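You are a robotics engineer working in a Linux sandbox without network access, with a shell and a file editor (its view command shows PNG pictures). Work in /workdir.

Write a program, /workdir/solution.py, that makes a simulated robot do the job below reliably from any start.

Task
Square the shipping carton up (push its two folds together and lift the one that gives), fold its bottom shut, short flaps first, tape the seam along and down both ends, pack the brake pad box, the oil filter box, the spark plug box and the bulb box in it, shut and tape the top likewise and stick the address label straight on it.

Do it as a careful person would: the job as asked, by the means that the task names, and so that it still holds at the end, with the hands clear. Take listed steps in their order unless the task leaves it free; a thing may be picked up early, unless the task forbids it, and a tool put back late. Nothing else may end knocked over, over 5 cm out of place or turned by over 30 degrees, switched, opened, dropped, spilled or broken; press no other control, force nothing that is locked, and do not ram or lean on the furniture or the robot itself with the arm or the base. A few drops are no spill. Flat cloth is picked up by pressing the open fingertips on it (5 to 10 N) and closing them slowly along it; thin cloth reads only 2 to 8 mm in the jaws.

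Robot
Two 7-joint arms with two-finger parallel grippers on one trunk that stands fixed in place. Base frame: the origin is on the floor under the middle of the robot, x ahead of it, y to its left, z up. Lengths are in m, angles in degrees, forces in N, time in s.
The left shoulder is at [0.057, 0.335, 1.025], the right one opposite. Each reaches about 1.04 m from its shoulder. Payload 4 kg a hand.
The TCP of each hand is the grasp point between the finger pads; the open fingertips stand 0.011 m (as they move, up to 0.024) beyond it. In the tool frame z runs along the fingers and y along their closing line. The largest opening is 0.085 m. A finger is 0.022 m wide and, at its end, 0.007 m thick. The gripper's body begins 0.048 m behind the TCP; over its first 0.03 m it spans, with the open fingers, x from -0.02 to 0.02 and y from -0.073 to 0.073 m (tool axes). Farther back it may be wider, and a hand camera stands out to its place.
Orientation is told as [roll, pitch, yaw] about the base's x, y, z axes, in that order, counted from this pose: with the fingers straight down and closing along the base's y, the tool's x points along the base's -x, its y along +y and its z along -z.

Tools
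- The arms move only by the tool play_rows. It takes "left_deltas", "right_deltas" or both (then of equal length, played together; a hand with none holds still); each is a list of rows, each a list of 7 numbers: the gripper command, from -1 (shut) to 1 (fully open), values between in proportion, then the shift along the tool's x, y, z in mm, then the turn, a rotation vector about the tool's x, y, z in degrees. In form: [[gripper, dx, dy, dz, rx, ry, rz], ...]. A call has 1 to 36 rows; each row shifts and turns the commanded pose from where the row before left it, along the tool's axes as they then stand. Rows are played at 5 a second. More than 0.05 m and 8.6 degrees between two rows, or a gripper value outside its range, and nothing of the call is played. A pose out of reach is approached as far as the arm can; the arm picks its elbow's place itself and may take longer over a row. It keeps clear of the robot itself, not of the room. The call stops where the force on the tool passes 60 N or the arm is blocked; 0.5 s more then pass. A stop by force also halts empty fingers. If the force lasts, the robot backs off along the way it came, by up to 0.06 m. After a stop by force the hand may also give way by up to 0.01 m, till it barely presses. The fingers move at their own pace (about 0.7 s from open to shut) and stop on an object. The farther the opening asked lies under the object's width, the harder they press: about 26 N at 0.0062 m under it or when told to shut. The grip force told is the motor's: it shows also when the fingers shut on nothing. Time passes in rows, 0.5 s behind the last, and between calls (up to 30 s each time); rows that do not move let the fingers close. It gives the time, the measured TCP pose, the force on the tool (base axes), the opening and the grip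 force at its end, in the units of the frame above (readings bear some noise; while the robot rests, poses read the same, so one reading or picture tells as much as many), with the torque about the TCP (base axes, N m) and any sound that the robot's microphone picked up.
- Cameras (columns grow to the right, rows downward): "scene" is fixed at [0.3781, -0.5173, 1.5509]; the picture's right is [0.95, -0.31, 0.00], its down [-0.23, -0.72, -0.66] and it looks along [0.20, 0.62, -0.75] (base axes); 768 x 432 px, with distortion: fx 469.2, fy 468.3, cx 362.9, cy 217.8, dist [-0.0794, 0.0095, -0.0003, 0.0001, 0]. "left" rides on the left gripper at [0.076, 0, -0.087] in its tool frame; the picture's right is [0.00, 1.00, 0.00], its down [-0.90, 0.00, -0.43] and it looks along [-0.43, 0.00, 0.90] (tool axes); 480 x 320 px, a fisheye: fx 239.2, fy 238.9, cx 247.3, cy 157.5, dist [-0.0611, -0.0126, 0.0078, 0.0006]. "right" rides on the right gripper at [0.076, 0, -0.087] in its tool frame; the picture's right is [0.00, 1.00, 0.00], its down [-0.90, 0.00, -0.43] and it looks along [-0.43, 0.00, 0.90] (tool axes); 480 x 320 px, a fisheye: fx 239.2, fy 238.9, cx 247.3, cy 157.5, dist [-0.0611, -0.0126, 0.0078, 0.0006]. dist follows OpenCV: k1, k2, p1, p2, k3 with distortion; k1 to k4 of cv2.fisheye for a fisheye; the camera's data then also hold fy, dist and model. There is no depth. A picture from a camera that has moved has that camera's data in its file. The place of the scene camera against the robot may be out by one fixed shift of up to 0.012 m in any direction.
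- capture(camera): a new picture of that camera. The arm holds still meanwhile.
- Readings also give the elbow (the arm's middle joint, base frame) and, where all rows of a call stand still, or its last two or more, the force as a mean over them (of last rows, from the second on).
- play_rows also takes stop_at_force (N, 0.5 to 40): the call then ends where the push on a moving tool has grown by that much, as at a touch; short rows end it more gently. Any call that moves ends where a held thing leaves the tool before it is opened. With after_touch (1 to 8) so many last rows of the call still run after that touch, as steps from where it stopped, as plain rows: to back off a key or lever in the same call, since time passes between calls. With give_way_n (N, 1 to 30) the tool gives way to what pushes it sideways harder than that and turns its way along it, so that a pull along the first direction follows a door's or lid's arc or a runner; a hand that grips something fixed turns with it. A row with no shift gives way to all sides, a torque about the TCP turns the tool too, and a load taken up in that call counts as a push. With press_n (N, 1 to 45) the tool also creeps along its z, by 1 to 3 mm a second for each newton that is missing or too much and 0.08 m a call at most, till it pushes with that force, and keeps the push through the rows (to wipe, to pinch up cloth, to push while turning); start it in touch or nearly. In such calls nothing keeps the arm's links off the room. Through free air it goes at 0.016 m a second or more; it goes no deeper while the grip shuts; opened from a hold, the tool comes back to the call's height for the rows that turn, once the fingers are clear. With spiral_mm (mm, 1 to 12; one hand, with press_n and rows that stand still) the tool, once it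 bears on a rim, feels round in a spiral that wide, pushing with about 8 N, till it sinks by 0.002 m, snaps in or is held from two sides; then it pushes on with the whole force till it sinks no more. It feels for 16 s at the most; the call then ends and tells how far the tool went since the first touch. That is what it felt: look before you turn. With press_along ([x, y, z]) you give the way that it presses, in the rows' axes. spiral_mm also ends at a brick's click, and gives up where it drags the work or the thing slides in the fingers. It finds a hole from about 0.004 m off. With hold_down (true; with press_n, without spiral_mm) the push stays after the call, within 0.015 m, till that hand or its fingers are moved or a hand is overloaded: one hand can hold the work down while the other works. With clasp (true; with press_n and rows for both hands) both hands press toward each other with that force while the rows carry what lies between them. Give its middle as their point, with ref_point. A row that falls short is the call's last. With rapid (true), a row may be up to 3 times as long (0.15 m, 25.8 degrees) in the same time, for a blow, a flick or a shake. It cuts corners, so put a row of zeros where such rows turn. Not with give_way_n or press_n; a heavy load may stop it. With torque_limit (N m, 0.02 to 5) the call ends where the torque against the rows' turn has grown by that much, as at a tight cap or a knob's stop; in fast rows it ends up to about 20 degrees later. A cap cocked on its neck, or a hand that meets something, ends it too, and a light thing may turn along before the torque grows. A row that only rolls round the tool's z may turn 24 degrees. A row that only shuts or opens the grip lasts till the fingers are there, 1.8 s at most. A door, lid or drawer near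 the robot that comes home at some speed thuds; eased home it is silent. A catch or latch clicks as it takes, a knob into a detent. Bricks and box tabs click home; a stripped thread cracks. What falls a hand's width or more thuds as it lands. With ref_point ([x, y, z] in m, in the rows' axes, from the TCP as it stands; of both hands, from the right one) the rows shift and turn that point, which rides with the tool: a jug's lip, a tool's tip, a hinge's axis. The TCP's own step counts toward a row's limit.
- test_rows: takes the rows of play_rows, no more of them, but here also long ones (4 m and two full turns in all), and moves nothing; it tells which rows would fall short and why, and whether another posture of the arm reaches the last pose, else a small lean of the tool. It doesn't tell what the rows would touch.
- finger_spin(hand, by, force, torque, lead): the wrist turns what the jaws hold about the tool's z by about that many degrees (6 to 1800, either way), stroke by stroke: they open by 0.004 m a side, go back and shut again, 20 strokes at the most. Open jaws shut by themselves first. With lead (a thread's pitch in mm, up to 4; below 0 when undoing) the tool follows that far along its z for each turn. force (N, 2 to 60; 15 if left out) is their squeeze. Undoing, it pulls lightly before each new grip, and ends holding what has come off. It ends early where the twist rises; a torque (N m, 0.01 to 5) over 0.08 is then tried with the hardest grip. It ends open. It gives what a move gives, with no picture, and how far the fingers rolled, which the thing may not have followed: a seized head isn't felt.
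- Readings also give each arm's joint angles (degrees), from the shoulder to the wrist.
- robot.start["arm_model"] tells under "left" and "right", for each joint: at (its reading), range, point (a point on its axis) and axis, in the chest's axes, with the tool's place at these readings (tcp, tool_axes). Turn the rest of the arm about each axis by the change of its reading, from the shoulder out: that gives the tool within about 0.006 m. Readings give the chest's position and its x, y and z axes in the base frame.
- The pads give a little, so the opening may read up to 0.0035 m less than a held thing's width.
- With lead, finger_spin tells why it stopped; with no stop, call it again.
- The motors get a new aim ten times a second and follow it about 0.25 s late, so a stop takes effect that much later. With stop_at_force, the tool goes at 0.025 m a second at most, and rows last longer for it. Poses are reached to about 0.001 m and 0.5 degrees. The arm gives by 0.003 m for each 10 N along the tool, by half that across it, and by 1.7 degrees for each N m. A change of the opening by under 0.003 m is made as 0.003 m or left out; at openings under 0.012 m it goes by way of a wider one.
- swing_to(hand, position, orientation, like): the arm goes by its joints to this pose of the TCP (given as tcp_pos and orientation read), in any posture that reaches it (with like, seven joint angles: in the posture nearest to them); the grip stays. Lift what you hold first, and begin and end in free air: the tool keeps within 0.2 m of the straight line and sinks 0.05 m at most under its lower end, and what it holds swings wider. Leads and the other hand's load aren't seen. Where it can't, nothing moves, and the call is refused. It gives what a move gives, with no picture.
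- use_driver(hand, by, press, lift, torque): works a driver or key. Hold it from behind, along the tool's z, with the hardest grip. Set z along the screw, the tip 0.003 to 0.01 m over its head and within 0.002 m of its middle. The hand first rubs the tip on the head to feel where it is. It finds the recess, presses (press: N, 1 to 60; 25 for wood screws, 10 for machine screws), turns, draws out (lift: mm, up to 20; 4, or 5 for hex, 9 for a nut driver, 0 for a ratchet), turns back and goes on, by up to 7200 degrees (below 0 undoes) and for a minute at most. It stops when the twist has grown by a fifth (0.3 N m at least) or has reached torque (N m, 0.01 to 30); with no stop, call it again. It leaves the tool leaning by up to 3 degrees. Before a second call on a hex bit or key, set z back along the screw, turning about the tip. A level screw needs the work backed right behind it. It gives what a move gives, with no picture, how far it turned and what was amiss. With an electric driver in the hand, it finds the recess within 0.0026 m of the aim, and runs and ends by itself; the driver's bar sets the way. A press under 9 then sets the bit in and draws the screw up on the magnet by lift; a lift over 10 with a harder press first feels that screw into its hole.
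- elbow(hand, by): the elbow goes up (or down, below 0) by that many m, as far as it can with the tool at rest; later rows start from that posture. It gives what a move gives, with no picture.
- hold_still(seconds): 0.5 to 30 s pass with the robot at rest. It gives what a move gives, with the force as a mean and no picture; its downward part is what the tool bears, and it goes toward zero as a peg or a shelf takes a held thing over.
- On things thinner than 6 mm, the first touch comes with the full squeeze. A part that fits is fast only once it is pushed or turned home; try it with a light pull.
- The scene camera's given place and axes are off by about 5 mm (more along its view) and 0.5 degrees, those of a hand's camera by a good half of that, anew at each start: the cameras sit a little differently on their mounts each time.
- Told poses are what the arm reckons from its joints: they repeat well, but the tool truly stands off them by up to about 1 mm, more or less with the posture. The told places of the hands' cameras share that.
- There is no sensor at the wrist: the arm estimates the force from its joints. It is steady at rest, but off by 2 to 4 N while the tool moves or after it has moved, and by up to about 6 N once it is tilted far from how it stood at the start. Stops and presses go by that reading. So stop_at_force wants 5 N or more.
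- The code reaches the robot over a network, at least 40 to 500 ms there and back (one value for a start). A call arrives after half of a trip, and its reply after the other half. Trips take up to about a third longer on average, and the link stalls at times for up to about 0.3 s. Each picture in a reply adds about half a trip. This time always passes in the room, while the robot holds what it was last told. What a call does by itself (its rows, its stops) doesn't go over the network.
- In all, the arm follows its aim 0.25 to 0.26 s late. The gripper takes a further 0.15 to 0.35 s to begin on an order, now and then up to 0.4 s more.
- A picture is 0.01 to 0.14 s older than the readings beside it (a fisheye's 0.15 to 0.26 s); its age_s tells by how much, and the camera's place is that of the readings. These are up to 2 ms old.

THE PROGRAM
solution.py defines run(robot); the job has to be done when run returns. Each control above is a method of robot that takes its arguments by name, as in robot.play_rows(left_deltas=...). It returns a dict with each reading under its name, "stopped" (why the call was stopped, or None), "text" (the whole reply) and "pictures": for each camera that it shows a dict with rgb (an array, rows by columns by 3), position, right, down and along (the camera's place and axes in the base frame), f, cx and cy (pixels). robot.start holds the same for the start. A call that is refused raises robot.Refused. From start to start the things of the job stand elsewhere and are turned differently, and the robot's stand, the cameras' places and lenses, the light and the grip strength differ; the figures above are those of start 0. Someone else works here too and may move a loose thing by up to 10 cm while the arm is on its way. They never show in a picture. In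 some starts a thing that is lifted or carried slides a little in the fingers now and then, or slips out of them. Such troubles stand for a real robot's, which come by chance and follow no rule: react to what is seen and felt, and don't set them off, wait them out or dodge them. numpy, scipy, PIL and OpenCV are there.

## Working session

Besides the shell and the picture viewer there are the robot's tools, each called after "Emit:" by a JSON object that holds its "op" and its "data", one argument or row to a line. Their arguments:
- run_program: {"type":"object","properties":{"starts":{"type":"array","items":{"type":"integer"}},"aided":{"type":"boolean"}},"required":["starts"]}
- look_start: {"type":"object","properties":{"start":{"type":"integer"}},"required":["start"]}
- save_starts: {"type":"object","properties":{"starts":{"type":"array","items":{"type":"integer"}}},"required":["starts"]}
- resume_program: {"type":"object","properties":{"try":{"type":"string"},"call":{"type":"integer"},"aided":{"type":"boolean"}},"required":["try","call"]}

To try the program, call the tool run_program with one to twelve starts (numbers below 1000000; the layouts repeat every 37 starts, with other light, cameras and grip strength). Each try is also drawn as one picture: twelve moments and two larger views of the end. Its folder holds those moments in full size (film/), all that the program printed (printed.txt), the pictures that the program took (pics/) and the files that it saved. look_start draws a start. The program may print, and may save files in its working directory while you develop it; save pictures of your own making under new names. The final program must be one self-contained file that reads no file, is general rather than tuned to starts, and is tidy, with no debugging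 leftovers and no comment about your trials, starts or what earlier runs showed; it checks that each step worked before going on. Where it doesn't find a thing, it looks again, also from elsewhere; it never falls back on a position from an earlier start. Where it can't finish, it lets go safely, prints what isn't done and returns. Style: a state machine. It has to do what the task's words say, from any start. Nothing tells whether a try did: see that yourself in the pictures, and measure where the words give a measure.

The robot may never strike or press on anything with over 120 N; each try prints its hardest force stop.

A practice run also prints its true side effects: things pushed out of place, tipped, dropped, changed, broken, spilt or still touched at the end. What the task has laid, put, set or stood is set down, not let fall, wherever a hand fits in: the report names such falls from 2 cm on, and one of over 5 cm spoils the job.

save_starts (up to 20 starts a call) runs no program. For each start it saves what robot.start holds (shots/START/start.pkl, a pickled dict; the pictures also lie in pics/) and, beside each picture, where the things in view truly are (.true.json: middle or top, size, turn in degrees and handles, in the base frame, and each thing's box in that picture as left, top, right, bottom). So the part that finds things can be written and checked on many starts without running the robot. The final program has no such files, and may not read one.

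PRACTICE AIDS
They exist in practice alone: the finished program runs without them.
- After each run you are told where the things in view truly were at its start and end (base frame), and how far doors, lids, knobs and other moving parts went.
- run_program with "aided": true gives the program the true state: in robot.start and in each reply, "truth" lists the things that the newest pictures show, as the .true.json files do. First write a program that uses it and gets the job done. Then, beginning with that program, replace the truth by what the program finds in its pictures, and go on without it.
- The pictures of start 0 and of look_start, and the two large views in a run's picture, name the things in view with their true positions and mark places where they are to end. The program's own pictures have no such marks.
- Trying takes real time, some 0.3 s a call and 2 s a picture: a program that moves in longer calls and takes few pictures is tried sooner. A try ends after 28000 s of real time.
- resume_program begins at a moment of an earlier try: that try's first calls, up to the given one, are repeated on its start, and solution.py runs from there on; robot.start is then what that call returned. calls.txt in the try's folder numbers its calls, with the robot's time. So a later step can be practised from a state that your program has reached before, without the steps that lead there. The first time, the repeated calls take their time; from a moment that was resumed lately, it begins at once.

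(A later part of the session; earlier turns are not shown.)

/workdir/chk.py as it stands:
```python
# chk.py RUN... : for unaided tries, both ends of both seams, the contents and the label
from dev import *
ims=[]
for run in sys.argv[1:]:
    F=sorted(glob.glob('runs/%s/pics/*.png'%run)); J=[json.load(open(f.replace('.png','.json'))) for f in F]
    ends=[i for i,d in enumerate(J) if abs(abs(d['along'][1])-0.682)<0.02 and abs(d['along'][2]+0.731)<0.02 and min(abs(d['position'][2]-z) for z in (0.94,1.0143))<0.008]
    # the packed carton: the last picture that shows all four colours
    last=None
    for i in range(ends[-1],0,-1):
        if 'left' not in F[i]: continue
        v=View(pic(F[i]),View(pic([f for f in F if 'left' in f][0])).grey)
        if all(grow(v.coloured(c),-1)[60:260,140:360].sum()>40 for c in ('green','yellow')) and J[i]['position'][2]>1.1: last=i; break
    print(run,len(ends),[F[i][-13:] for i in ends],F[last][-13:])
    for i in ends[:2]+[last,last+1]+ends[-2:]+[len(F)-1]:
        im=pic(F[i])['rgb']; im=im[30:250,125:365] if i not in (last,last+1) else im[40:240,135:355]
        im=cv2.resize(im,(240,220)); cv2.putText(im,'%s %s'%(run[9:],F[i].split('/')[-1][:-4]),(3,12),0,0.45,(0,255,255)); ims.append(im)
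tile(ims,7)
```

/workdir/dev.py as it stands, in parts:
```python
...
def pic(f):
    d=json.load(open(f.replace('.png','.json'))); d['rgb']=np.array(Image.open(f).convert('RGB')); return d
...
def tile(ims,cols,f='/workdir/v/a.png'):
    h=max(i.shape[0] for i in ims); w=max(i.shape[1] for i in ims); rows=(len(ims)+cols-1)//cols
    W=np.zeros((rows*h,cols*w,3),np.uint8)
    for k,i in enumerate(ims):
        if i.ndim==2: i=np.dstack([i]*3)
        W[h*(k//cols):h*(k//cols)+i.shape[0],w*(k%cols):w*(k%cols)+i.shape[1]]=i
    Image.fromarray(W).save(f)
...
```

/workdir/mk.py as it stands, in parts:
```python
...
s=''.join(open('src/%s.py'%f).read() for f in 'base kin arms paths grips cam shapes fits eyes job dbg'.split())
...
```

```bash
cd /workdir && cat src/cam.py; cat dev.py; cat runs/079_start155/printed.txt; ls runs/079_start155 runs/079_start155/pics | head -150
```

```text
# ---------------------------------------------------------------- seeing

COLOURS = {  # hue, how far it may be off, and least strength
    'brown': (32, 9, 0.2), 'red': (4, 13, 0.2), 'yellow': (49, 9, 0.2),
    'green': (130, 22, 0.12), 'blue': (214, 20, 0.2),
}


def grow(mask, pixels):
    """The mask widened by so many pixels (narrowed, below 0)."""
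    kernel = cv2.getStructuringElement(cv2.MORPH_ELLIPSE, (2 * abs(pixels) + 1,) * 2)
    return (cv2.dilate if pixels > 0 else cv2.erode)(mask.astype(np.uint8), kernel) > 0


def blobs(mask, gap=2):
    """The outer contours of a mask whose narrow gaps are closed."""
    closed = grow(grow(mask, gap), -gap).astype(np.uint8)
    return cv2.findContours(closed, cv2.RETR_EXTERNAL, cv2.CHAIN_APPROX_NONE)[0]


def filled(contours, shape):
    return cv2.drawContours(np.zeros(shape, np.uint8), contours, -1, 1, cv2.FILLED) > 0


def hull(mask):
    return filled([cv2.convexHull(cv2.findNonZero(mask.astype(np.uint8)))], mask.shape) if mask.any() else mask


def at_pixels(image, px, order=0):
    return map_coordinates(image, [px[..., 1], px[..., 0]], order=order, mode='nearest')


class View:
    """A picture of a hand's fisheye camera, taken at the opening w."""

    def __init__(self, picture, grey=None, mount=np.zeros(6), w=OPEN):
        self.rgb = cv2.GaussianBlur(np.asarray(picture['rgb'], np.float32), (0, 0), 0.7) + 1
        self.told = Pose(picture['position'], axes(picture['along'], vec(*picture['right'])))
        self.f, self.c = vec(picture['f'], picture['fy']), vec(picture['cx'], picture['cy'])
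        self.dist = vec(*picture['dist'])
        self.mount = mount
        self.grey = self.table_colour() if grey is None else grey
        self.burnt = float(252 / self.grey.max())  # the value from which the picture is burnt out
        balanced = (self.rgb / self.grey).astype(np.float32)
        self.hue = cv2.cvtColor(balanced, cv2.COLOR_RGB2HSV)[..., 0]
        _, self.saturation, self.value = cv2.split(cv2.cvtColor(np.minimum(balanced, self.burnt), cv2.COLOR_RGB2HSV))
        u, v = np.meshgrid(*((np.arange(n) - c) / f for n, c, f in zip(self.hue.shape[::-1], self.c, self.f)))
        aside = abs(u) + 0.02 - 3.53 * w
        fingers = (v > 0.07 + 0.82 * w) & (aside > 0) & (aside < 0.12 + v + 2 * (OPEN - w) * v) | (v > 0.53)
        self.clear = ~fingers & (np.hypot(u, v) < 0.98)
        self.clear[[0, 1, -2, -1]] = self.clear[:, [0, 1, -2, -1]] = False

    def table_colour(self):
        """The table's grey as this camera shows it; it sets white balance and brightness."""
        spots = np.stack(np.meshgrid(np.linspace(0.5, 0.8, 30), np.linspace(-0.4, 0.45, 80), TABLE), -1)
        px = self.project(spots.reshape(-1, 3))
        rgb = np.stack([at_pixels(plane, px) for plane in cv2.split(self.rgb)], -1)
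        rgb = rgb[(rgb.min(1) > 0.5 * np.median(rgb)) & (rgb.max(1) < 1.45 * rgb.min(1))]
        return np.median(rgb / rgb.mean(1, keepdims=True), 0) * np.median(rgb)

    def camera(self, mount=None):
        """The camera's pose, corrected by how it sits on its mount (shift and rotation vector)."""
        mount = self.mount if mount is None else mount
        return self.told @ Pose(mount[:3], cv2.Rodrigues(mount[3:])[0])

    def project(self, points, mount=None):
        q = self.camera(mount).inv() @ points
        r = np.maximum(np.hypot(q[..., 0], q[..., 1]), 1e-9)
        angle = np.arctan2(r, q[..., 2])
        bent = angle * np.polyval([*self.dist[::-1], 1], np.minimum(angle, 1.3) ** 2)
        return q[..., :2] * (bent / r)[..., None] * self.f + self.c

    def on_level(self, px, z):
        """The points at height z that these pixels show."""
        K = np.array([[self.f[0], 0, self.c[0]], [0, self.f[1], self.c[1]], [0, 0, 1]])
        xy = cv2.fisheye.undistortPoints(np.array(px, float).reshape(-1, 1, 2), K, self.dist).reshape(-1, 2)
        camera = self.camera()
        rays = np.c_[xy, np.ones(len(xy))] @ camera.R.T
        return camera.p + rays * ((z - camera.p[2]) / np.minimum(rays[:, 2:], -1e-3))

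    def white(self, least):
        """The pixels of white things that are at least so many times as bright as the table, or burnt out."""
        brightest, darkest = cv2.dilate(self.value, np.ones((5, 5))), cv2.erode(self.value, np.ones((5, 5)))
        edge = np.minimum((brightest + darkest) / 2, 0.85 * brightest)
        return (self.saturation < 0.17) & (brightest > min(least, 0.97 * self.burnt)) & (self.value > edge)

    def coloured(self, colour):
        """The pixels of this colour, out to where its strength has fallen by half."""
        hue, width, least = COLOURS[colour]
        chroma = self.saturation * self.value * (abs(wrap(self.hue - hue)) < width)
        strong = (chroma > least) & (self.saturation > 0.16)
        shaded = (chroma > 0.06) & (self.saturation > 0.2) & grow(grow(strong, -1), 10)
        return (strong | shaded) & (chroma > 0.5 * cv2.dilate(chroma, np.ones((5, 5))))

    def pale(self, largest):
        """Print and glare: bright spots of weak colour, up to that many pixels each."""
        board = grow(grow(self.coloured('brown'), -6), 9)
        mask = (self.value > min(1.3, 0.97 * self.burnt)) & (self.saturation < 0.4) & ~board
        _, labels, stats, _ = cv2.connectedComponentsWithStats(mask.astype(np.uint8))
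        return mask & (stats[:, cv2.CC_STAT_AREA] < largest)[labels]

    def around(self, mask, point, reach):
        """The larger blobs of the mask that lie round a point."""
        found = [blob for blob in blobs(mask) if cv2.contourArea(blob) > 40
                 and np.linalg.norm(self.on_level(blob.mean(0), point[2])[0] - point) < reach]
        least = 0.15 * max(map(cv2.contourArea, found), default=0)
        return filled([blob for blob in found if cv2.contourArea(blob) > least], mask.shape)

    def within(self, point, reach):
        """The pixels that show a level disc round a point."""
        rim = self.project([point + reach * vec(cosd(a), sind(a), 0) for a in range(0, 360, 10)])
        return filled([np.round(rim).astype(np.int32)], self.hue.shape)

    def patch(self, colour, point, reach):
        return Patch(self, self.around(self.coloured(colour), point, reach))


class Patch:
    """The pixels of a view that are taken to show one thing. Their outline draws a model's from pull pixels away."""

    def __init__(self, view, mask, pull=99):
        self.view, self.mask = view, mask
        inside, outside = (cv2.distanceTransform(m.astype(np.uint8), cv2.DIST_L2, 5) for m in (mask, ~mask))
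        self.distance = np.clip(np.where(self.mask, 0.5 - inside, outside - 0.5), -pull, pull)

    def drawn(self, px, zoom=1):
        """The pixels that faces with these borders cover."""
        canvas = np.zeros(np.multiply(self.mask.shape, zoom), np.uint8)
        for face in np.round(px * zoom * 8).astype(np.int32):
            cv2.fillPoly(canvas, [face], 1, shift=3)
        return canvas > 0

    def on_outline(self, px):
        """Which points of the faces' borders lie on the visible outline of the whole."""
        canvas = self.drawn(px, 2)
        inner = grow(filled(blobs(canvas, 4), canvas.shape), -1)
        return ~at_pixels(inner, 2 * px) & at_pixels(self.view.clear, px)

    def overlap(self, px):
        """How much of the patch and of these faces is common to both."""
        drawn = self.drawn(px)
        return (drawn & self.mask & self.view.clear).sum() / max(1, ((drawn | self.mask) & self.view.clear).sum())

    def astray(self, faces, play):
        """The share of the patch that lies more than play off these faces; 1 if they should show and do not."""
        drawn, seen = self.drawn(self.view.project(borders(faces))), self.mask & self.view.clear
        if seen.sum() < 0.3 * (drawn & self.view.clear).sum() - 150:
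            return 1.0
        distance = np.linalg.norm(faces - self.view.told.p, axis=-1).min()
        return (seen & ~grow(drawn, int(play * self.view.f[0] / distance) + 1)).sum() / (seen.sum() + 300)

    def offset(self, px, z):
        """The level shift that brings the middle of these faces onto the patch's middle."""
        masks = [m & self.view.clear for m in (self.mask, self.drawn(px))]
        if not all(m.any() for m in masks):
            return np.zeros(2)
        seen, drawn = self.view.on_level([np.argwhere(m).mean(0)[::-1] for m in masks], z)
        return (seen - drawn)[:2]


def borders(faces, n=8):
    """Points along the borders of four-cornered faces."""
    f = np.arange(n)[:, None] / n
    return (faces[:, :, None] * (1 - f) + np.roll(faces, -1, 1)[:, :, None] * f).reshape(len(faces), -1, 3)


def fit_outline(patches, pixels, guess, spread, scales=(8, 2, 1)):
    """Fits a model's outline to the patches' outlines.

    pixels(x) gives the model's borders in each patch's view, spread how far x may stray from the guess.
    Returns x and the share of the outline that matches.
    """
    def misses(u):
        return np.concatenate([at_pixels(patch.distance, px[chosen], 1)
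                               for patch, px, chosen in zip(patches, pixels(guess + u * spread), outlines)])

    def cost(u):
        miss = misses(u)
        return np.r_[np.sign(miss) * scale * np.sqrt(np.log1p((miss / scale) ** 2)), u]

    def slopes(u):
        here = cost(u)
        return np.column_stack([(cost(u + step) - here) / 0.004 for step in 0.004 * np.eye(len(u))])

    u = np.zeros(len(guess))
    for scale in scales:
        outlines = [patch.on_outline(px) for patch, px in zip(patches, pixels(guess + u * spread))]
        if sum(chosen.sum() for chosen in outlines) < 20:
            return guess, 0.0
        u = least_squares(cost, u, slopes, max_nfev=12, ftol=1e-3).x
    return guess + u * spread, np.mean(abs(misses(u)) < 2)


def locate(patches, shape, near, yaws, joints=((),), play=()):
    """Finds a thing that stands level at the height of the pose near.

    shape(*angles) gives its faces; joints lists the likely angles, from which they may stray by play.
    Returns its pose, its angles and how well it matches, from 0 to 1.
    """
    def pixels(x):
        points = level(x[0], x[1], near.p[2], x[2]) @ borders(shape(*x[3:]))
        return [patch.view.project(points) for patch in patches]

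    def centred(x):
        for _ in range(2):
            x[:2] += np.mean([patch.offset(px, near.p[2]) for patch, px in zip(patches, pixels(x))], 0)
        return x

    def overlap(x):
        return np.mean([patch.overlap(px) for patch, px in zip(patches, pixels(x))])

    guesses = [np.r_[near.p[:2], near.yaw, angles] for angles in joints]
    guesses += [centred(np.r_[near.p[:2], near.yaw + yaw, angles]) for yaw in yaws for angles in joints]
    fits = [fit_outline(patches, pixels, guess, np.r_[0.05, 0.05, 20, play])
            for guess in sorted(guesses, key=overlap, reverse=True)[:3]]
    x, match = max(((x, share * overlap(x)) for x, share in fits), key=lambda fit: fit[1])
    return level(x[0], x[1], near.p[2], x[2]), x[3:], match


for _f in ('base','kin','cam','shapes'): exec(open('/workdir/src/%s.py'%_f).read())
import pickle, json, glob, sys, time
from PIL import Image
np.set_printoptions(precision=4,suppress=True,linewidth=170)
def pic(f):
    d=json.load(open(f.replace('.png','.json'))); d['rgb']=np.array(Image.open(f).convert('RGB')); return d
def load(f,grey=None): return View(pic(f),grey)
def tile(ims,cols,f='/workdir/v/a.png'):
    h=max(i.shape[0] for i in ims); w=max(i.shape[1] for i in ims); rows=(len(ims)+cols-1)//cols
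    W=np.zeros((rows*h,cols*w,3),np.uint8)
    for k,i in enumerate(ims):
        if i.ndim==2: i=np.dstack([i]*3)
        W[h*(k//cols):h*(k//cols)+i.shape[0],w*(k%cols):w*(k%cols)+i.shape[1]]=i
    Image.fromarray(W).save(f)
def truths(n):
    T={}
    for f in glob.glob('/workdir/shots/%d/pics/*.true.json'%n):
        for t in json.load(open(f))['things']: T[t['name']]=t
    return T
def overlay(patch,pts):
    im=np.clip(patch.view.rgb,0,255).astype(np.uint8); im[patch.mask&~grow(patch.mask,-1)]=(255,0,255)
    px=patch.view.project(pts)
    for p in px[patch.on_outline(px)]: cv2.circle(im,tuple(np.round(p).astype(int).tolist()),1,(0,255,255),-1)
    return im
def flat_true(T):
    t=T['shipping carton back wall']; yaw=np.degrees(np.arctan2(-t['axis'][1],-t['axis'][0]))
    if 0:
        d=vec(*T['shipping carton left wall']['centre'])-t['pivot']; yaw=np.degrees(np.arctan2(-d[0],d[1]))
    return level(*t['centre'][:2],TABLE,yaw)@Pose([0.0007,0.075,0])
for _f in ('paths','grips','fits'): exec(open('/workdir/src/%s.py'%_f).read())
def undump(d): return Pose(*d['Pose']) if 'Pose' in d else np.array(d['arr']) if 'arr' in d else d
import functools
@functools.lru_cache(4)
def states(run): return [json.loads(l,object_hook=undump) for l in open('/workdir/runs/%s/states.jsonl'%run)]
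import functools
@functools.lru_cache(4)
def log(run): return [json.loads(l) for l in open('/workdir/runs/%s/log.jsonl'%run)]
def shot(run,call):
    """the View of the capture with this call number"""
    caps=[d for d in log(run) if d['name']=='capture']; F=sorted(glob.glob('/workdir/runs/%s/pics/*.png'%run))[-len(caps):]
    i=[d['n'] for d in caps].index(call); cam=caps[i]['kw']['camera']; assert cam in F[i]
    if cam=='scene': return pic(F[i])['rgb']
    e=states(run)[-1]['eyes']; last=[d for d in log(run) if d['n']<call and 'left_tcp_pos' in d][-1]; v=View(pic(F[i]),e['grey'][cam],e['mount'][cam],last[cam+'_gripper_width']); v.hand=hand_pose(last,cam); v.truth={t['name']:t for t in caps[i].get('truth',[])}; return v
def rgb(run,call):
    v=shot(run,call); return v if isinstance(v,np.ndarray) else v.rgb.clip(0,255).astype(np.uint8)
def hand_pose(d,h): return Pose(d[h+'_tcp_pos'],Rot.from_euler('xyz',d[h+'_orientation'],degrees=True).as_matrix()@FINGERS_DOWN)
take_gun: the tape gun slipped out of the fingers
pack_box: the oil filter box slipped out of the fingers
take_box: the oil filter box is not to be seen
take_box: the oil filter box is not to be seen
take_box: the oil filter box is not to be seen
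take_box: the oil filter box is not to be seen
take_box: the oil filter box is not to be seen
take_box: the oil filter box is not to be seen
take_box: the oil filter box is not to be seen
take_box: the oil filter box is not to be seen
take_box: the oil filter box is not to be seen
take_box: the oil filter box is not to be seen
take_box: the oil filter box is not to be seen
Not done: the job from the step "take box" on.
runs/079_start155:
calls.txt
film
film.png
pics
printed.txt
solution.py

runs/079_start155/pics:
000_left.json
000_left.png
000_right.json
000_right.png
000_scene.json
000_scene.png
006_left.json
006_left.png
007_right.json
007_right.png
010_left.json
010_left.png
011_right.json
011_right.png
014_left.json
014_left.png
015_right.json
015_right.png
019_left.json
019_left.png
026_left.json
026_left.png
028_right.json
028_right.png
032_left.json
032_left.png
049_left.json
049_left.png
051_left.json
051_left.png
054_left.json
054_left.png
056_left.json
056_left.png
059_left.json
059_left.png
060_right.json
060_right.png
062_left.json
062_left.png
063_right.json
063_right.png
075_left.json
075_left.png
076_right.json
076_right.png
078_left.json
078_left.png
079_right.json
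079_right.png
100_left.json
100_left.png
101_right.json
101_right.png
103_left.json
103_left.png
104_right.json
104_right.png
114_left.json
114_left.png
115_right.json
115_right.png
117_right.json
117_right.png
122_right.json
122_right.png
128_right.json
128_right.png
147_right.json
147_right.png
149_right.json
149_right.png
153_right.json
153_right.png
158_right.json
158_right.png
160_right.json
160_right.png
163_right.json
163_right.png
168_right.json
168_right.png
170_right.json
170_right.png
176_right.json
176_right.png
185_right.json
185_right.png
187_right.json
187_right.png
189_left.json
189_left.png
190_right.json
190_right.png
192_left.json
192_left.png
193_right.json
193_right.png
206_left.json
206_left.png
207_right.json
207_right.png
209_left.json
209_left.png
210_right.json
210_right.png
213_left.json
213_left.png
214_right.json
214_right.png
224_left.json
224_left.png
225_right.json
225_right.png
227_right.json
227_right.png
232_right.json
232_right.png
240_right.json
240_right.png
242_right.json
242_right.png
245_left.json
245_left.png
246_right.json
246_right.png
250_right.json
250_right.png
260_right.json
260_right.png
262_right.json
262_right.png
264_left.json
264_left.png
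265_right.json
265_right.png
267_left.json
267_left.png
268_right.json
268_right.png
277_left.json
```

```bash
cd /workdir && python3 chk.py 079_start149 079_start150 079_start151 079_start152 079_start153 079_start154 && cp v/a.png v/b.png && python3 chk.py 079_start156 079_start157 079_start158 079_start159 079_start160; grep -n "left the tool" runs/079_start155/calls.txt | cut -c1-300; sed -n 330,420p runs/079_start155/calls.txt | cut -c1-160
```

```text
079_start149 4 ['/182_left.png', '183_right.png', '/424_left.png', '425_right.png'] /315_left.png
079_start150 4 ['/200_left.png', '201_right.png', '/443_left.png', '444_right.png'] /332_left.png
079_start151 4 ['/193_left.png', '194_right.png', '/433_left.png', '434_right.png'] /323_left.png
079_start152 4 ['/193_left.png', '194_right.png', '/435_left.png', '436_right.png'] /325_left.png
079_start153 4 ['/193_left.png', '194_right.png', '/436_left.png', '437_right.png'] /326_left.png
079_start154 4 ['/207_left.png', '208_right.png', '/451_left.png', '452_right.png'] /340_left.png
079_start156 4 ['/188_left.png', '189_right.png', '/431_left.png', '432_right.png'] /322_left.png
079_start157 4 ['/194_left.png', '195_right.png', '/444_left.png', '445_right.png'] /333_left.png
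079_start158 4 ['/185_left.png', '186_right.png', '/425_left.png', '426_right.png'] /316_left.png
079_start159 4 ['/193_left.png', '194_right.png', '/432_left.png', '433_right.png'] /323_left.png
079_start160 4 ['/198_left.png', '199_right.png', '/447_left.png', '448_right.png'] /338_left.png
330 713.3 s play_rows
331 713.5 s capture
332 713.8 s capture
333 715.5 s play_rows
334 715.6 s capture
335 715.9 s capture
336 717.9 s play_rows
337 718.1 s capture
338 718.4 s capture
339 722.4 s play_rows
340 725.9 s play_rows
341 727.5 s play_rows
342 730.3 s play_rows
343 731.8 s play_rows
344 734.5 s play_rows
345 738.1 s play_rows
346 738.2 s capture
347 738.5 s capture
348 741.5 s play_rows
349 744.4 s play_rows
350 744.5 s capture
351 747.2 s play_rows
352 747.3 s capture
353 750.0 s play_rows
354 750.2 s capture
355 752.7 s play_rows
356 752.9 s capture
357 756.6 s play_rows
358 759.1 s play_rows
359 759.3 s capture
360 762.1 s play_rows
361 764.2 s play_rows
362 767.0 s play_rows
363 772.5 s play_rows
364 781.3 s play_rows
365 783.0 s play_rows
366 784.9 s play_rows
367 786.6 s play_rows
368 791.0 s play_rows
369 791.2 s capture
370 791.5 s capture
371 792.9 s play_rows
372 793.1 s capture
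373 793.4 s capture
374 796.4 s play_rows
375 798.7 s play_rows
376 798.9 s capture
377 801.6 s play_rows
378 801.8 s capture
379 804.2 s play_rows
380 804.4 s capture
381 806.6 s play_rows
382 809.1 s play_rows
383 809.2 s capture
384 812.0 s play_rows
385 814.1 s play_rows
386 817.6 s play_rows
387 820.0 s play_rows
388 821.5 s play_rows
389 823.5 s play_rows
390 826.5 s play_rows
391 826.7 s capture
392 827.0 s capture
393 828.4 s play_rows
394 828.6 s capture
395 828.9 s capture
396 831.2 s play_rows
397 833.5 s play_rows
398 833.6 s capture
399 835.2 s play_rows
400 835.4 s capture
401 837.4 s play_rows
402 837.6 s capture
403 839.7 s play_rows
404 839.9 s capture
405 841.5 s play_rows
406 841.6 s capture
407 843.6 s play_rows
408 843.8 s capture
409 845.3 s play_rows
410 846.6 s play_rows
411 848.9 s play_rows
412 849.1 s capture
413 849.4 s capture
414 851.6 s play_rows
415 853.9 s play_rows
416 854.1 s capture
417 855.6 s play_rows
418 855.8 s capture
419 857.8 s play_rows
420 858.0 s capture
```

View /workdir/v/b.png

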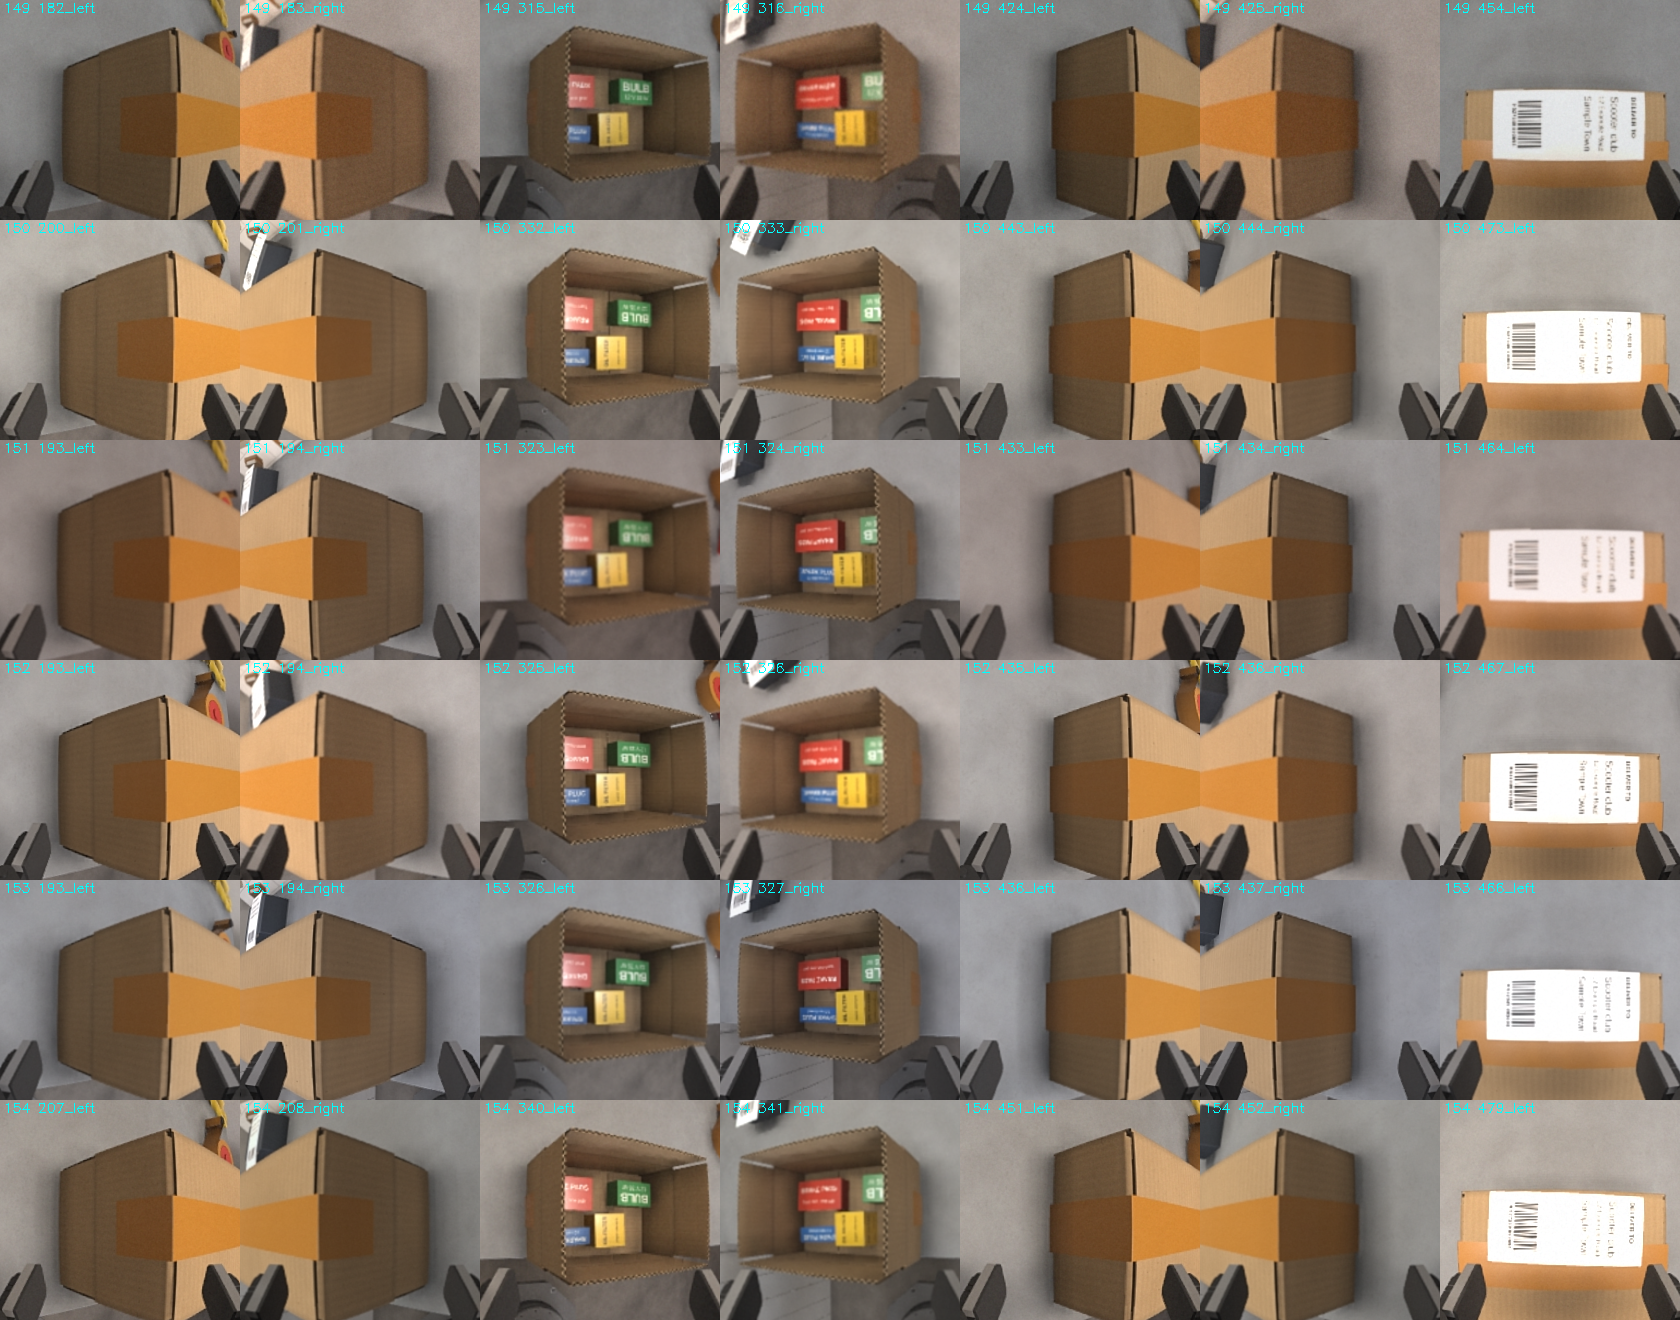

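View /workdir/v/a.png

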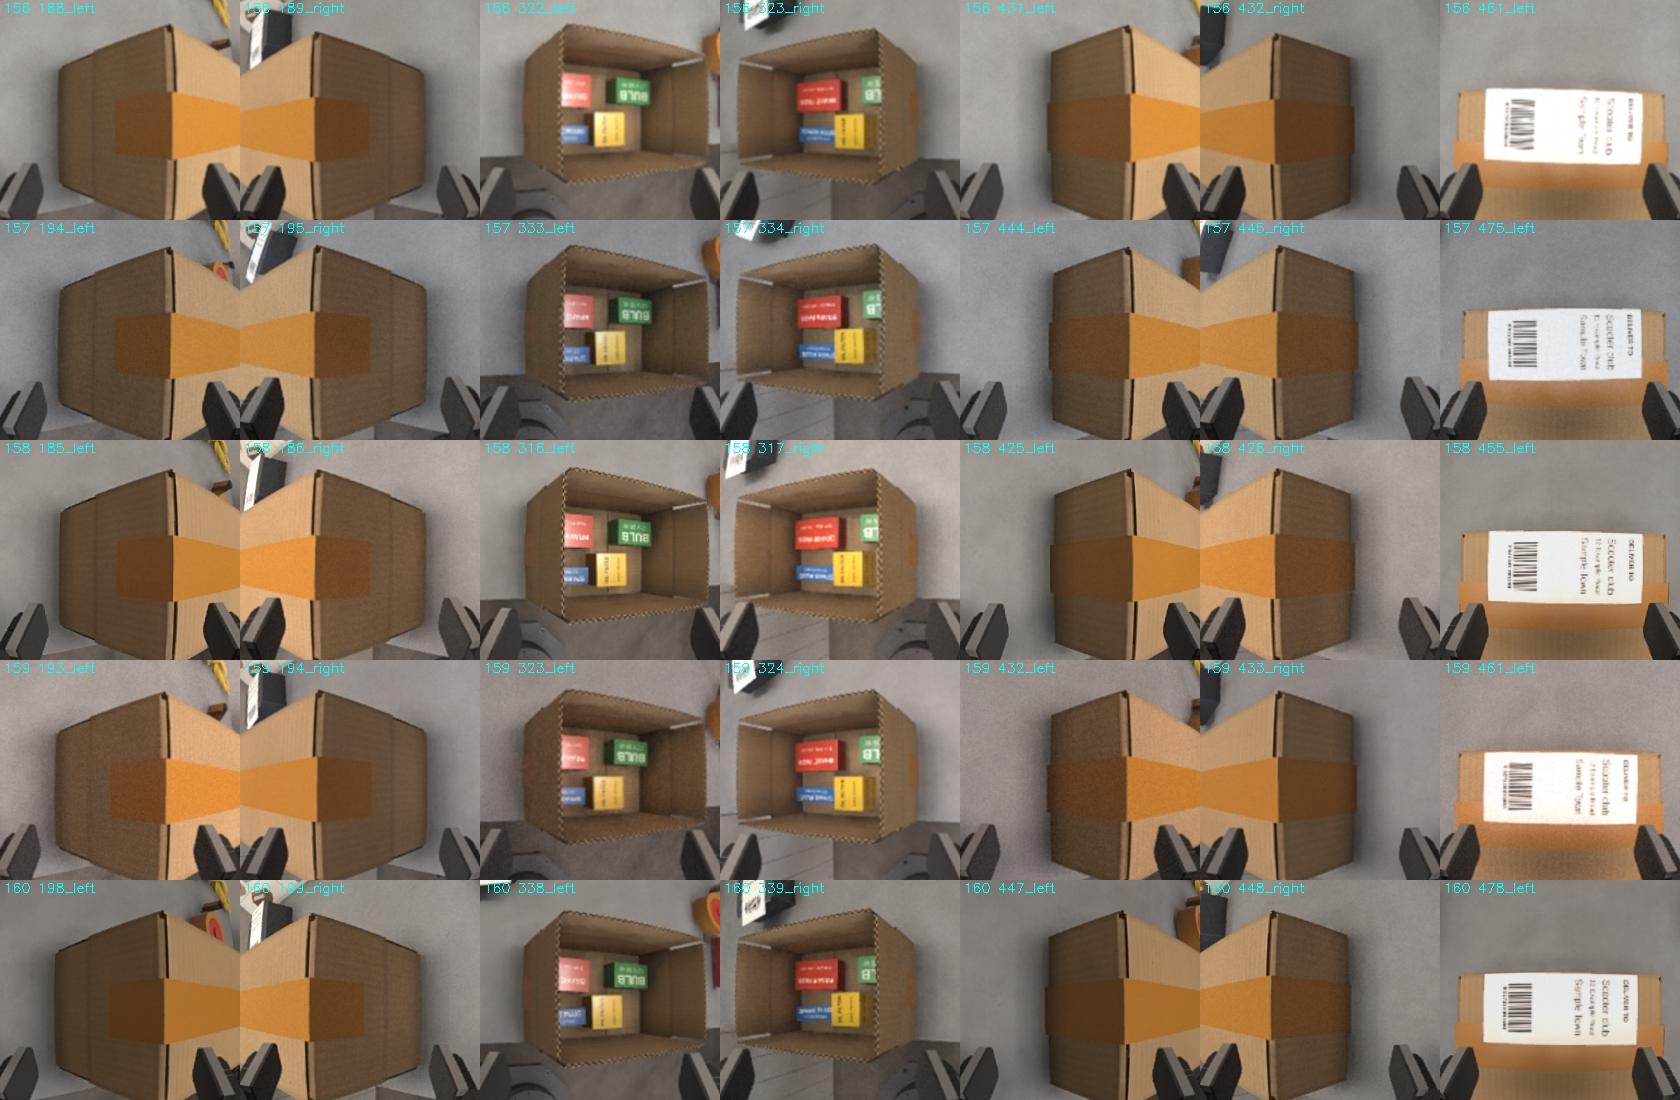

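```bash
cd /workdir && cat > t41.py <<'E'
from dev import *
ims=[]
for n in ('383_left','391_left','392_right','398_left','400_left','402_left','404_left','406_left','408_left'):
    im=pic('runs/079_start155/pics/%s.png'%n)['rgb'].copy(); cv2.putText(im,n,(3,14),0,0.5,(0,255,255)); ims.append(im)
    print(n,pic('runs/079_start155/pics/%s.png'%n)['position'])
tile(ims,3)
E
python3 t41.py; cat src/paths.py; cat src/dbg.py; cat mk.py
```

```text
# ---------------------------------------------------------------- the hands' poses for each step

def leaning(x, y, camera=X):
    """Fingers that point down, tipped by these angles toward x and y."""
    return axes([sind(x) / cosd(x), sind(y) / cosd(y), -1], camera)


def descent(hand):
    return [hand.back(0.08).at_height(0.98), hand.back(0.08), hand]


def surveying(side, middle, turned):
    """A hand high over its half of the table, the camera upright or turned a quarter."""
    eye = vec(middle[0] + 0.1 - turned * (middle[0] - 0.42), middle[1] + 0.27 * side, TABLE + 0.41)
    return looking(eye, middle + (vec(-0.02, 0.14 * side, 0) if turned else vec(0.03, 0.2 * side, 0)),
                   -side * Y if turned else -X)


def viewing(side, middle):
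    """A hand that looks down from its own side at the carton, whose middle is given."""
    half_height = middle[2] - TABLE
    return looking(middle + vec(-0.02, 0.2 * side, max(half_height + 0.25, 0.36)), middle - 0.03 * X)


def facing_end(side):
    """A hand that looks at an end wall."""
    return looking(vec(0, side * (HALF_LENGTH + 0.14), 0.15), vec(0, side * HALF_LENGTH, 0))


def on_flat(side, z):
    """Fingertips over one half of the flat carton."""
    return tip_at(vec(0, 0.115 * side, z), leaning(0, -6 * side), 0.05)


def fold_places(shear):
    """Where the left and the right fold are to be, in the flat carton's frame, once it is open by this angle."""
    left = vec(0, np.interp(shear, [10, 60], [0.185, 0.095]), BOARD)
    return left, left + vec(0, -0.22 - 0.15 * cosd(shear), 0.15 * sind(shear))


def on_fold(side, shear, gap=0.0):
    """A hand that pushes its fold toward the other one, along the carton's diagonal."""
    left, right = fold_places(shear)
    bite = np.interp(shear, [2, 6, 15, 40, 80], [0.008, 0.014, 0.013, 0.007, 0.002]) - gap
    push = bite * unit(left - right) - BOARD * sind(shear) * Y
    if side > 0:
        lean = np.interp(shear, [40, 90], [5, 33])
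        return tip_at(vec(0, (left - push)[1], 0.0016 + 0.022 * sind(lean)), leaning(0, -lean, Y), 0.05, x=-0.011)
    return tip_at(right + push - np.interp(shear, [50, 85], [0, 0.005]) * Z, leaning(0, 20), 0.03, y=0.015)


def on_roof(shear, dip, w=0.06):
    """The right hand on the upper wall of the opened carton."""
    return tip_at(fold_places(shear)[1] + vec(0, 0.026, BOARD - dip), leaning(0, 20), w, y=-w / 2)


def middle_height(roll):
    """The height of the carton's middle as it rolls on the table: 0 is upright, 90 lying, 180 bottom up."""
    return TABLE + HALF_WIDTH * abs(sind(roll)) + max(LID * cosd(roll), -OPEN_END * cosd(roll))


def clasping(side, camera, tilt, gap):
    """A nearly level hand on an end wall, its camera turned from straight up, its wrist tilted toward the camera."""
    up = turn(Y, camera) @ Z
    R = axes(-side * cosd(tilt) * Y - sind(tilt) * up, up)
    return touching(side * (HALF_LENGTH + gap) * Y, side * Y, R, 0.05)


def steering(carton, side, gap):
    """A hand that comes slanting down on an end wall, from its own side however the carton is turned."""
    out = side * carton.R[:, 1]
    return touching(carton.p + (HALF_LENGTH + gap) * out + 0.012 * Z, out, leaning(10, -45 * side, -out), 0.05)


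def on_flap(out, angle, radius, R, dip=0.004, aside=0.0, w=0.002):
    """Fingertips on the upper flap of the wall that faces out, so far from its hinge and aside from its middle."""
    hinge = out * (vec(HALF_WIDTH, HALF_LENGTH, 0) - BOARD) + (LONG_HINGE if out[0] else SHORT_HINGE) * Z
    rise, normal = cosd(angle) * Z - sind(angle) * out, sind(angle) * Z + cosd(angle) * out
    return touching(hinge + radius * rise + (BOARD - dip) * normal + aside * (Y if out[0] else X), normal, R, w)


def on_short_flap(side, angle, dip=0.004):
    """The right hand ends near its hinge and leaning away, which leaves the middle to the left hand."""
    radius, lean = (np.interp(angle, [40, 100], ends) for ends in
                    (([0.055, 0.055], [25, 15]) if side > 0 else ([0.055, 0.03], [25, 50])))
    return on_flap(side * Y, angle, radius, leaning(12, -side * lean), dip, -0.025)


def on_both_short_flaps(w):
    """The left hand, its outer finger staying on the left flap while the inner one opens onto the right flap."""
    return tip_at(vec(-0.025, 0.042, SHORT_HINGE - 0.018), leaning(12, -13), w, y=-w / 2)


def on_long_flap(side, angle, dip=0.004):
    """The left hand takes the near long flap, the right hand the far one."""
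    radius = np.interp(angle, [0, 35], [0.066, 0.047])
    return on_flap(-side * X, angle, radius, leaning(16, -32 * side), dip, -0.025 if side > 0 else -0.07)


def astride_seam(z, w):
    """The left hand with a finger on each long flap, at the end that the tape reaches last."""
    return tip_at(vec(0, 0.085, LID + z), leaning(0, -25, -Y), w, x=-0.011)


def beside_seam(z):
    """The left hand on the far long flap, out of the tape gun's way."""
    return touching(vec(0.066, 0.06, LID + z), Z, leaning(-24, -19), 0.002)


def behind_gun(z):
    """The left hand in the middle of the lid, where the carton cannot spin round it."""
    return touching(vec(0.02, -0.005, LID + z), Z, leaning(-19, -22), 0.002)


GUN_GRIP = Pose([-0.1825, 0.0335, 0], leaning(30, 0), 0)
GUN_HEIGHT = TABLE + 0.029
GUN_PARTS = [(Pose([0, 0, 0]), (0.024, 0.024, 0.058)), (Pose([-0.147, 0.0335, 0]), (0.294, *HANDLE)),
             (Pose([-0.126, 0.044, -0.0285]), (0.112, 0.06, 0.001)),
             *((level(-0.103, 0.0605, 0, yaw), (0.102, 0.04, 0.058)) for yaw in (0, 45, 90, 135))]
# How the gun can rest, as its roll about the handle and its slope; and how it is set down to tip onto the next side.
ON_BACK, ON_EDGE, ON_NOSE, ON_FACE = (0, 0), (-90, 21), (-90, -50), (-180, 3)
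RIGHTING = {ON_FACE: (-105, 20), ON_EDGE: (-40, 16), ON_NOSE: (-40, 16), ON_BACK: ON_BACK}


def gun_body(gun, parts=slice(None)):
    return np.concatenate([gun @ part @ cuboid(size) for part, size in GUN_PARTS[parts]])


def resting(place, rest):
    """The gun on the table, turned about its grip from how it lies on its back at this place."""
    roll, slope = rest
    gun = place @ Pose(GUN_GRIP.p, turn(Y, -slope) @ turn(X, roll)) @ Pose(-GUN_GRIP.p)
    return gun + (TABLE - gun_body(gun)[..., 2].min()) * Z


def low_way(start, end, grip):
    """The hand's way between two poses that keeps the gun close over the table, from where it cannot fall far."""
    return [hand + (TABLE + 0.04 - gun_body(hand @ grip.inv())[..., 2].min()) * Z
            for hand in (start, *between(start, end, 8))]


def gun_grips(place, rest):
    """Grips on the handle of a fallen gun, as near to its weight as the hand has room for, each as (merit, grip)."""
    gun = resting(place, rest)
    closing = np.concatenate([hand_points(w) for w in (0.025, 0.037, 0.049, 0.06)])
    for lean, aslant, camera in product((45, 30, 10, -10, -25, -45), (0, 28, -28), (X, -X)):
        for back in np.arange(0, 0.065, 0.005):
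            hand = Pose(gun @ (GUN_GRIP.p - back * X), place.R @ turn(X, aslant) @ leaning(lean, 0, camera), 0)
            grip = gun.inv() @ (hand + max(0, TABLE + 0.006 - (hand @ closing)[:, 2].min()) * Z)
            if clearance(grip @ hand_points(0.06), GUN_PARTS) > 0 and clearance(grip @ closing, GUN_PARTS[2:]) > 0.004:
                yield -5 * back - abs(aslant) / 40, grip
                break


def gun_moves(place, rest, home, blocks):
    """The ways to bring a fallen gun home, or nearer to how it lay there, each as (merit, path, its parts)."""
    yaw = home.yaw if rest == ON_BACK else -10  # so turned, the arm can roll it
    for (merit, grip), share, detour in product(gun_grips(place, rest), (1, 0.6, 0.3, 0), (0, 0.1)):
        goal = home.turned(Z, yaw + (1 - share) * wrap(place.yaw - yaw) - home.yaw)
        if rest != ON_BACK or share < 1:
            goal += (home.R - goal.R) @ grip.p - 0.045 * X
        start, end = resting(place, rest) @ grip, resting(goal, RIGHTING[rest] if share == 1 else rest) @ grip
        openings = [w for w in (0.05, 0.06, 0.07, OPEN) if (end @ hand_points(w))[:, 2].min() > TABLE]
        if not openings:
            continue
        way = [hand + -detour * sind(22.5 * i) * Y for i, hand in enumerate(low_way(start, end, grip))]
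        room = [clearance(hand @ hand_points(0.06), blocks) for hand in descent(start)] * 4
        room += [clearance(borders(gun_body(hand @ grip.inv())), blocks) for hand in way]
        merit += share + (share == 1) + 10 * np.minimum(room, 0.02).sum() - detour / 2 + 5 * max(openings)
        yield merit, [*descent(start), *way, *descent(end)[::-1]], start, way, end.jaws(max(openings))


def by_roller(grip, seen):
    """The grip, shifted so that it has the roller where the grip seen has it."""
    return Pose(grip.R @ seen.R.T @ seen.p, grip.R, 0)


def gun_at(y, z, lean):
    """The gun with its roller in the seam's plane, so far over the lid, and its handle leaning ahead."""
    return Pose([0, y, LID + z], turn(X, -lean) @ axes(-X, -Z))


def gun_on(y, z, lean, normal):
    """The gun with its roller pressed on a face. Arm and wrist give way, so it is led deeper by as much."""
    gun = gun_at(y, z, lean) + ROLLER * normal
    lever, force = gun.R @ GUN_GRIP.p, -TAPE_FORCE * normal
    return gun + 0.0005 * force + 0.044 * np.cross(np.cross(lever, force), lever)


# The gun's way round the carton, as (y, z, lean).
TAPE_FORCE = 8
TAPE_APPROACH = [(-0.19, -0.048, 0), (-0.14, -0.06, -30)]
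FIRST_END = [(-HALF_LENGTH, -0.062, -30), (-HALF_LENGTH, -0.03, -28), (-HALF_LENGTH, -0.005, -25)]
FIRST_CORNER = [(-0.112, 0.013, -20), (-0.101, 0.014, -12)]
SEAM_START = [(-0.097, 0, -10), (-0.05, 0, 5)]
SEAM_REST = [(-0.05, 0, 5), (0.01, 0, 18), (0.06, 0, 33), (0.108, 0, 50)]
LAST_CORNER = [(0.124, 0.008, 54), (0.128, -0.006, 54)]
LAST_END = [(HALF_LENGTH, -0.011, 54), (HALF_LENGTH, -0.03, 54), (HALF_LENGTH, -0.062, 54)]
TAPE_CUT = [(0.14, -0.062, 50), (0.21, -0.045, 30), (0.17, 0.065, 45)]
TAPE_RETURN = [(0.11, 0.068, 50), (0.03, 0.068, 30), (-0.05, 0.068, 5), (-0.19, 0.068, 0)]
TAPE_WAY = TAPE_APPROACH + FIRST_END + SEAM_START + SEAM_REST + LAST_END + TAPE_CUT + TAPE_RETURN

PINCH_DEPTH = 0.013


def pinching(pitch, skewed, w, depth=PINCH_DEPTH):
    """The left hand on the label's end, skewed to its length; the frame lies at that end, x along the label."""
    return tip_at(depth * X, turn(Y, pitch) @ turn(Z, skewed) @ axes(X, -Y), w)


def laying_label(angle, skewed):
    """The held end of the label comes down on an arc round the place of its free end."""
    end = vec(HALF_WIDTH / 2, 0.145 * cosd(angle) - LABEL[0] / 2, LID + 0.002 + 0.145 * sind(angle))
    pitch = np.interp(angle, [4, 45], [25, 12])
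    return Pose(end + 0.011 * sind(pitch) * abs(sind(skewed)) * Z, turn(Z, -90)) @ pinching(pitch, skewed, 0, 0)


def dabbing(y, z):
    """The right hand's fingertips over the label."""
    return touching(vec(HALF_WIDTH / 2, y, LID + z), Z, leaning(0, 25, Y), 0.035)


# ================= development only
import json, inspect, os
np.set_printoptions(precision=3, suppress=True, linewidth=200)
def P4(p): return [round(float(v), 4) for v in (*p.p, p.yaw)]
class Spy:
    def __init__(s, r): s.r = r; s.start = r.start; s.Refused = r.Refused; s.T = {}; s.n = RESUME['call'] if RESUME else 0; s.last = r.start; s.log = open('log.jsonl', 'w'); s.note('start', {}, r.start)
    def tag(s):
        f = inspect.currentframe(); t = []
        while f:
            if isinstance(f.f_locals.get('self'), (Job, Eyes)) and f.f_code.co_name not in ('both', 'come_down', 'go_up', 'find', 'views', 'view', '<listcomp>'): t.append('%s:%d' % (f.f_code.co_name, f.f_lineno))
            f = f.f_back
        return '/'.join(t[::-1])
    def note(s, name, kw, r):
        if 'truth' in r: s.T = {t['name'].replace('shipping carton ', ''): t for t in r['truth']}
        d = {k: v for k, v in r.items() if k not in ('pictures', 'text', 'arm_model')}
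        d['tail'] = [l for l in r.get('text', '').split('\n') if not re.match(r'(left|right)(_| joints allow)|clock|chest', l)]
        d.update(n=s.n, name=name, tag=s.tag(), kw=kw)
        s.log.write(json.dumps(d, default=lambda a: np.asarray(a).tolist()) + '\n'); s.log.flush()
        if name != 'capture': s.last = r
        if r.get('stopped') or 'out of reach' in r.get('text', ''): print('  !', s.n, d['tag'], ' | '.join(d['tail'])[-150:].replace('; the commanded pose is now the measured one', ''), file=OUT)
    def __getattr__(s, name):
        def call(**kw):
            s.n += 1
            try: r = getattr(s.r, name)(**kw)
            except s.Refused as e: s.n -= 1; s.note('refused', kw, s.last); raise
            s.note(name, kw, r); return r
        return call
    def carton(s):
        T = s.T; out = ' '.join('%s=%g' % (''.join(w[0] for w in n.replace('back', 'K').split()), t['now']) for n, t in sorted(T.items()) if abs(t.get('now', 0)) > 0.5 and n not in ('back wall', 'right wall'))
        if 'left wall' in T and 'right wall' in T:
            a, b = vec(*T['left wall']['centre']), vec(*T['right wall']['centre']); out = '%s %.1f ' % (np.round((a + b) / 2, 4).tolist(), np.degrees(np.arctan2(b[0] - a[0], a[1] - b[1]))) + out
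        return out
OUT = open('out.txt', 'w', buffering=1)
_find = Eyes.find
def find(self, what, near, stations, fit, *a, **k):
    def fit2(views, near):
        r = fit(views, near); t = next((t for n, t in self.robot.T.items() if what in n and 'feeder' not in n), None)
        print('   see', self.robot.n, what, P4(r[0]), *[np.round(np.asarray(x, float), 2) for x in r[1:]], '| true', self.robot.carton() if what == 'carton' else t and (t['centre'], t['yaw'], t['tilt'], t.get('handles', '')), file=OUT)
        return r
    return _find(self, what, near, stations, fit2, *a, **k)
Eyes.find = find
def debug(self):
    self.robot.capture(camera='scene'); print('   dbg', self.robot.n, self.robot.carton(), file=OUT)
Eyes.debug = debug
def dump(o):
    if isinstance(o, Pose): return {'Pose': [o.p.tolist(), o.R.tolist(), o.w]}
    if isinstance(o, set): return {'set': list(o)}
    return {'arr': o.tolist()} if isinstance(o, np.ndarray) else o.item()
def undump(d): return Pose(*d['Pose']) if 'Pose' in d else np.array(d['arr']) if 'arr' in d else set(d['set']) if 'set' in d else d
def note_state(job, name):
    r = job.arms.robot
    st = dict(call=r.n, state=name, job={k: v for k, v in vars(job).items() if k not in ('arms', 'eyes')}, eyes=dict(grey=job.eyes.grey, mount=job.eyes.mount),
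              arms=dict(aim=job.arms.aim, holding=job.arms.holding), room=job.arms.kin['left'].elbow_limit, model=MODEL)
    open('states.jsonl', 'a').write(json.dumps(st, default=dump) + '\n')
    print('#', name, 'call', r.n, 't', r.last['clock'], file=OUT)
_astray = Patch.astray
def astray(self, faces, play):
    r = _astray(self, faces, play); print('   astray', SPY.n, round(r, 3), file=OUT); return r
Patch.astray = astray
_fgg = fit_gun_grip
def fit_gun_grip(view, hand):
    g, m = _fgg(view, hand); t = SPY.T.get('red tape gun'); out = ''
    if t:
        I = (hand @ g.inv()).inv(); c, h = I @ t['centre'], I @ t['handles'][0]; out = 'roller err x %.0f z %.0f' % (1000 * (c[0] + 0.1395), 1000 * (c[2] + 1.49 * (c[2] - h[2])))
    print('   grip', SPY.n, (1000 * (g.p - GUN_GRIP.p)).round(1), 'droop %.1f' % -np.degrees(rotvec(g.R @ GUN_GRIP.R.T))[1], round(m, 2), out, 'F', SPY.last['right_grasp_force'], file=OUT)
    return g, m
def logged(name):
    f = getattr(Job, name)
    def state(self):
        note_state(self, name)
        if name == STOP and SPY.n > (RESUME or {}).get('call', 0): return None
        try: return f(self)
        except Trouble as e:
            import traceback; print('TROUBLE', SPY.n, e, [(f.name, f.lineno) for f in traceback.extract_tb(e.__traceback__)][1:4], file=OUT); raise
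    state.__name__ = name; setattr(Job, name, state)
for _n in list(vars(Job))[list(vars(Job)).index('survey'):list(vars(Job)).index('recover')]:
    if len(inspect.signature(getattr(Job, _n)).parameters) == 1: logged(_n)
def run(robot):
    global MODEL, SPY
    MODEL = RESUME['model'] if RESUME else {k: robot.start[k] for k in ('arm_model', 'chest position', 'chest axes')}
    spy = SPY = Spy(robot); spy.start = spy.last = {**robot.start, **MODEL}
    job = Job(spy); state = job.survey
    if RESUME:
        if any(np.linalg.norm(job.arms.pose(h).p - RESUME['arms']['aim'][h].p) > 0.006 for h in SIDE): return print('REPLAY DIVERGED')
        for o, k in ((job, 'job'), (job.eyes, 'eyes'), (job.arms, 'arms')): vars(o).update(RESUME[k])
        job.arms.kin['left'].elbow_limit = RESUME['room']; state = getattr(job, RESUME['state'])
    job.work(state); note_state(job, 'end')
# mk.py [stop=STATE] [from=RUN:CALL] : builds the development solution.py
import sys,json,glob
a=dict(x.split('=') for x in sys.argv[1:])
s=''.join(open('src/%s.py'%f).read() for f in 'base kin arms paths grips cam shapes fits eyes job dbg'.split())
r='None'
if 'from' in a:
    run,call=a['from'].split(':'); L=[l for l in open(glob.glob('runs/%s/**/states.jsonl'%run,recursive=True)[0]) if json.loads(l)['call']==int(call)]
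    r='json.loads(%r, object_hook=undump)'%L[-1]
s+='STOP = %r\nRESUME = %s\n'%(a.get('stop'),r)
if 'extra' in a: s+=open(a['extra']).read()
open('solution.py','w').write(s); compile(s,'solution.py','exec')Traceback (most recent call last):
  File "/workdir/t41.py", line 4, in <module>
    im=pic('runs/079_start155/pics/%s.png'%n)['rgb'].copy(); cv2.putText(im,n,(3,14),0,0.5,(0,255,255)); ims.append(im)
       ~~~^^^^^^^^^^^^^^^^^^^^^^^^^^^^^^^^^^^
  File "/workdir/dev.py", line 6, in pic
    d=json.load(open(f.replace('.png','.json'))); d['rgb']=np.array(Image.open(f).convert('RGB')); return d
                ~~~~^^^^^^^^^^^^^^^^^^^^^^^^^^^
FileNotFoundError: [Errno 2] No such file or directory: 'runs/079_start155/pics/383_left.json'
```

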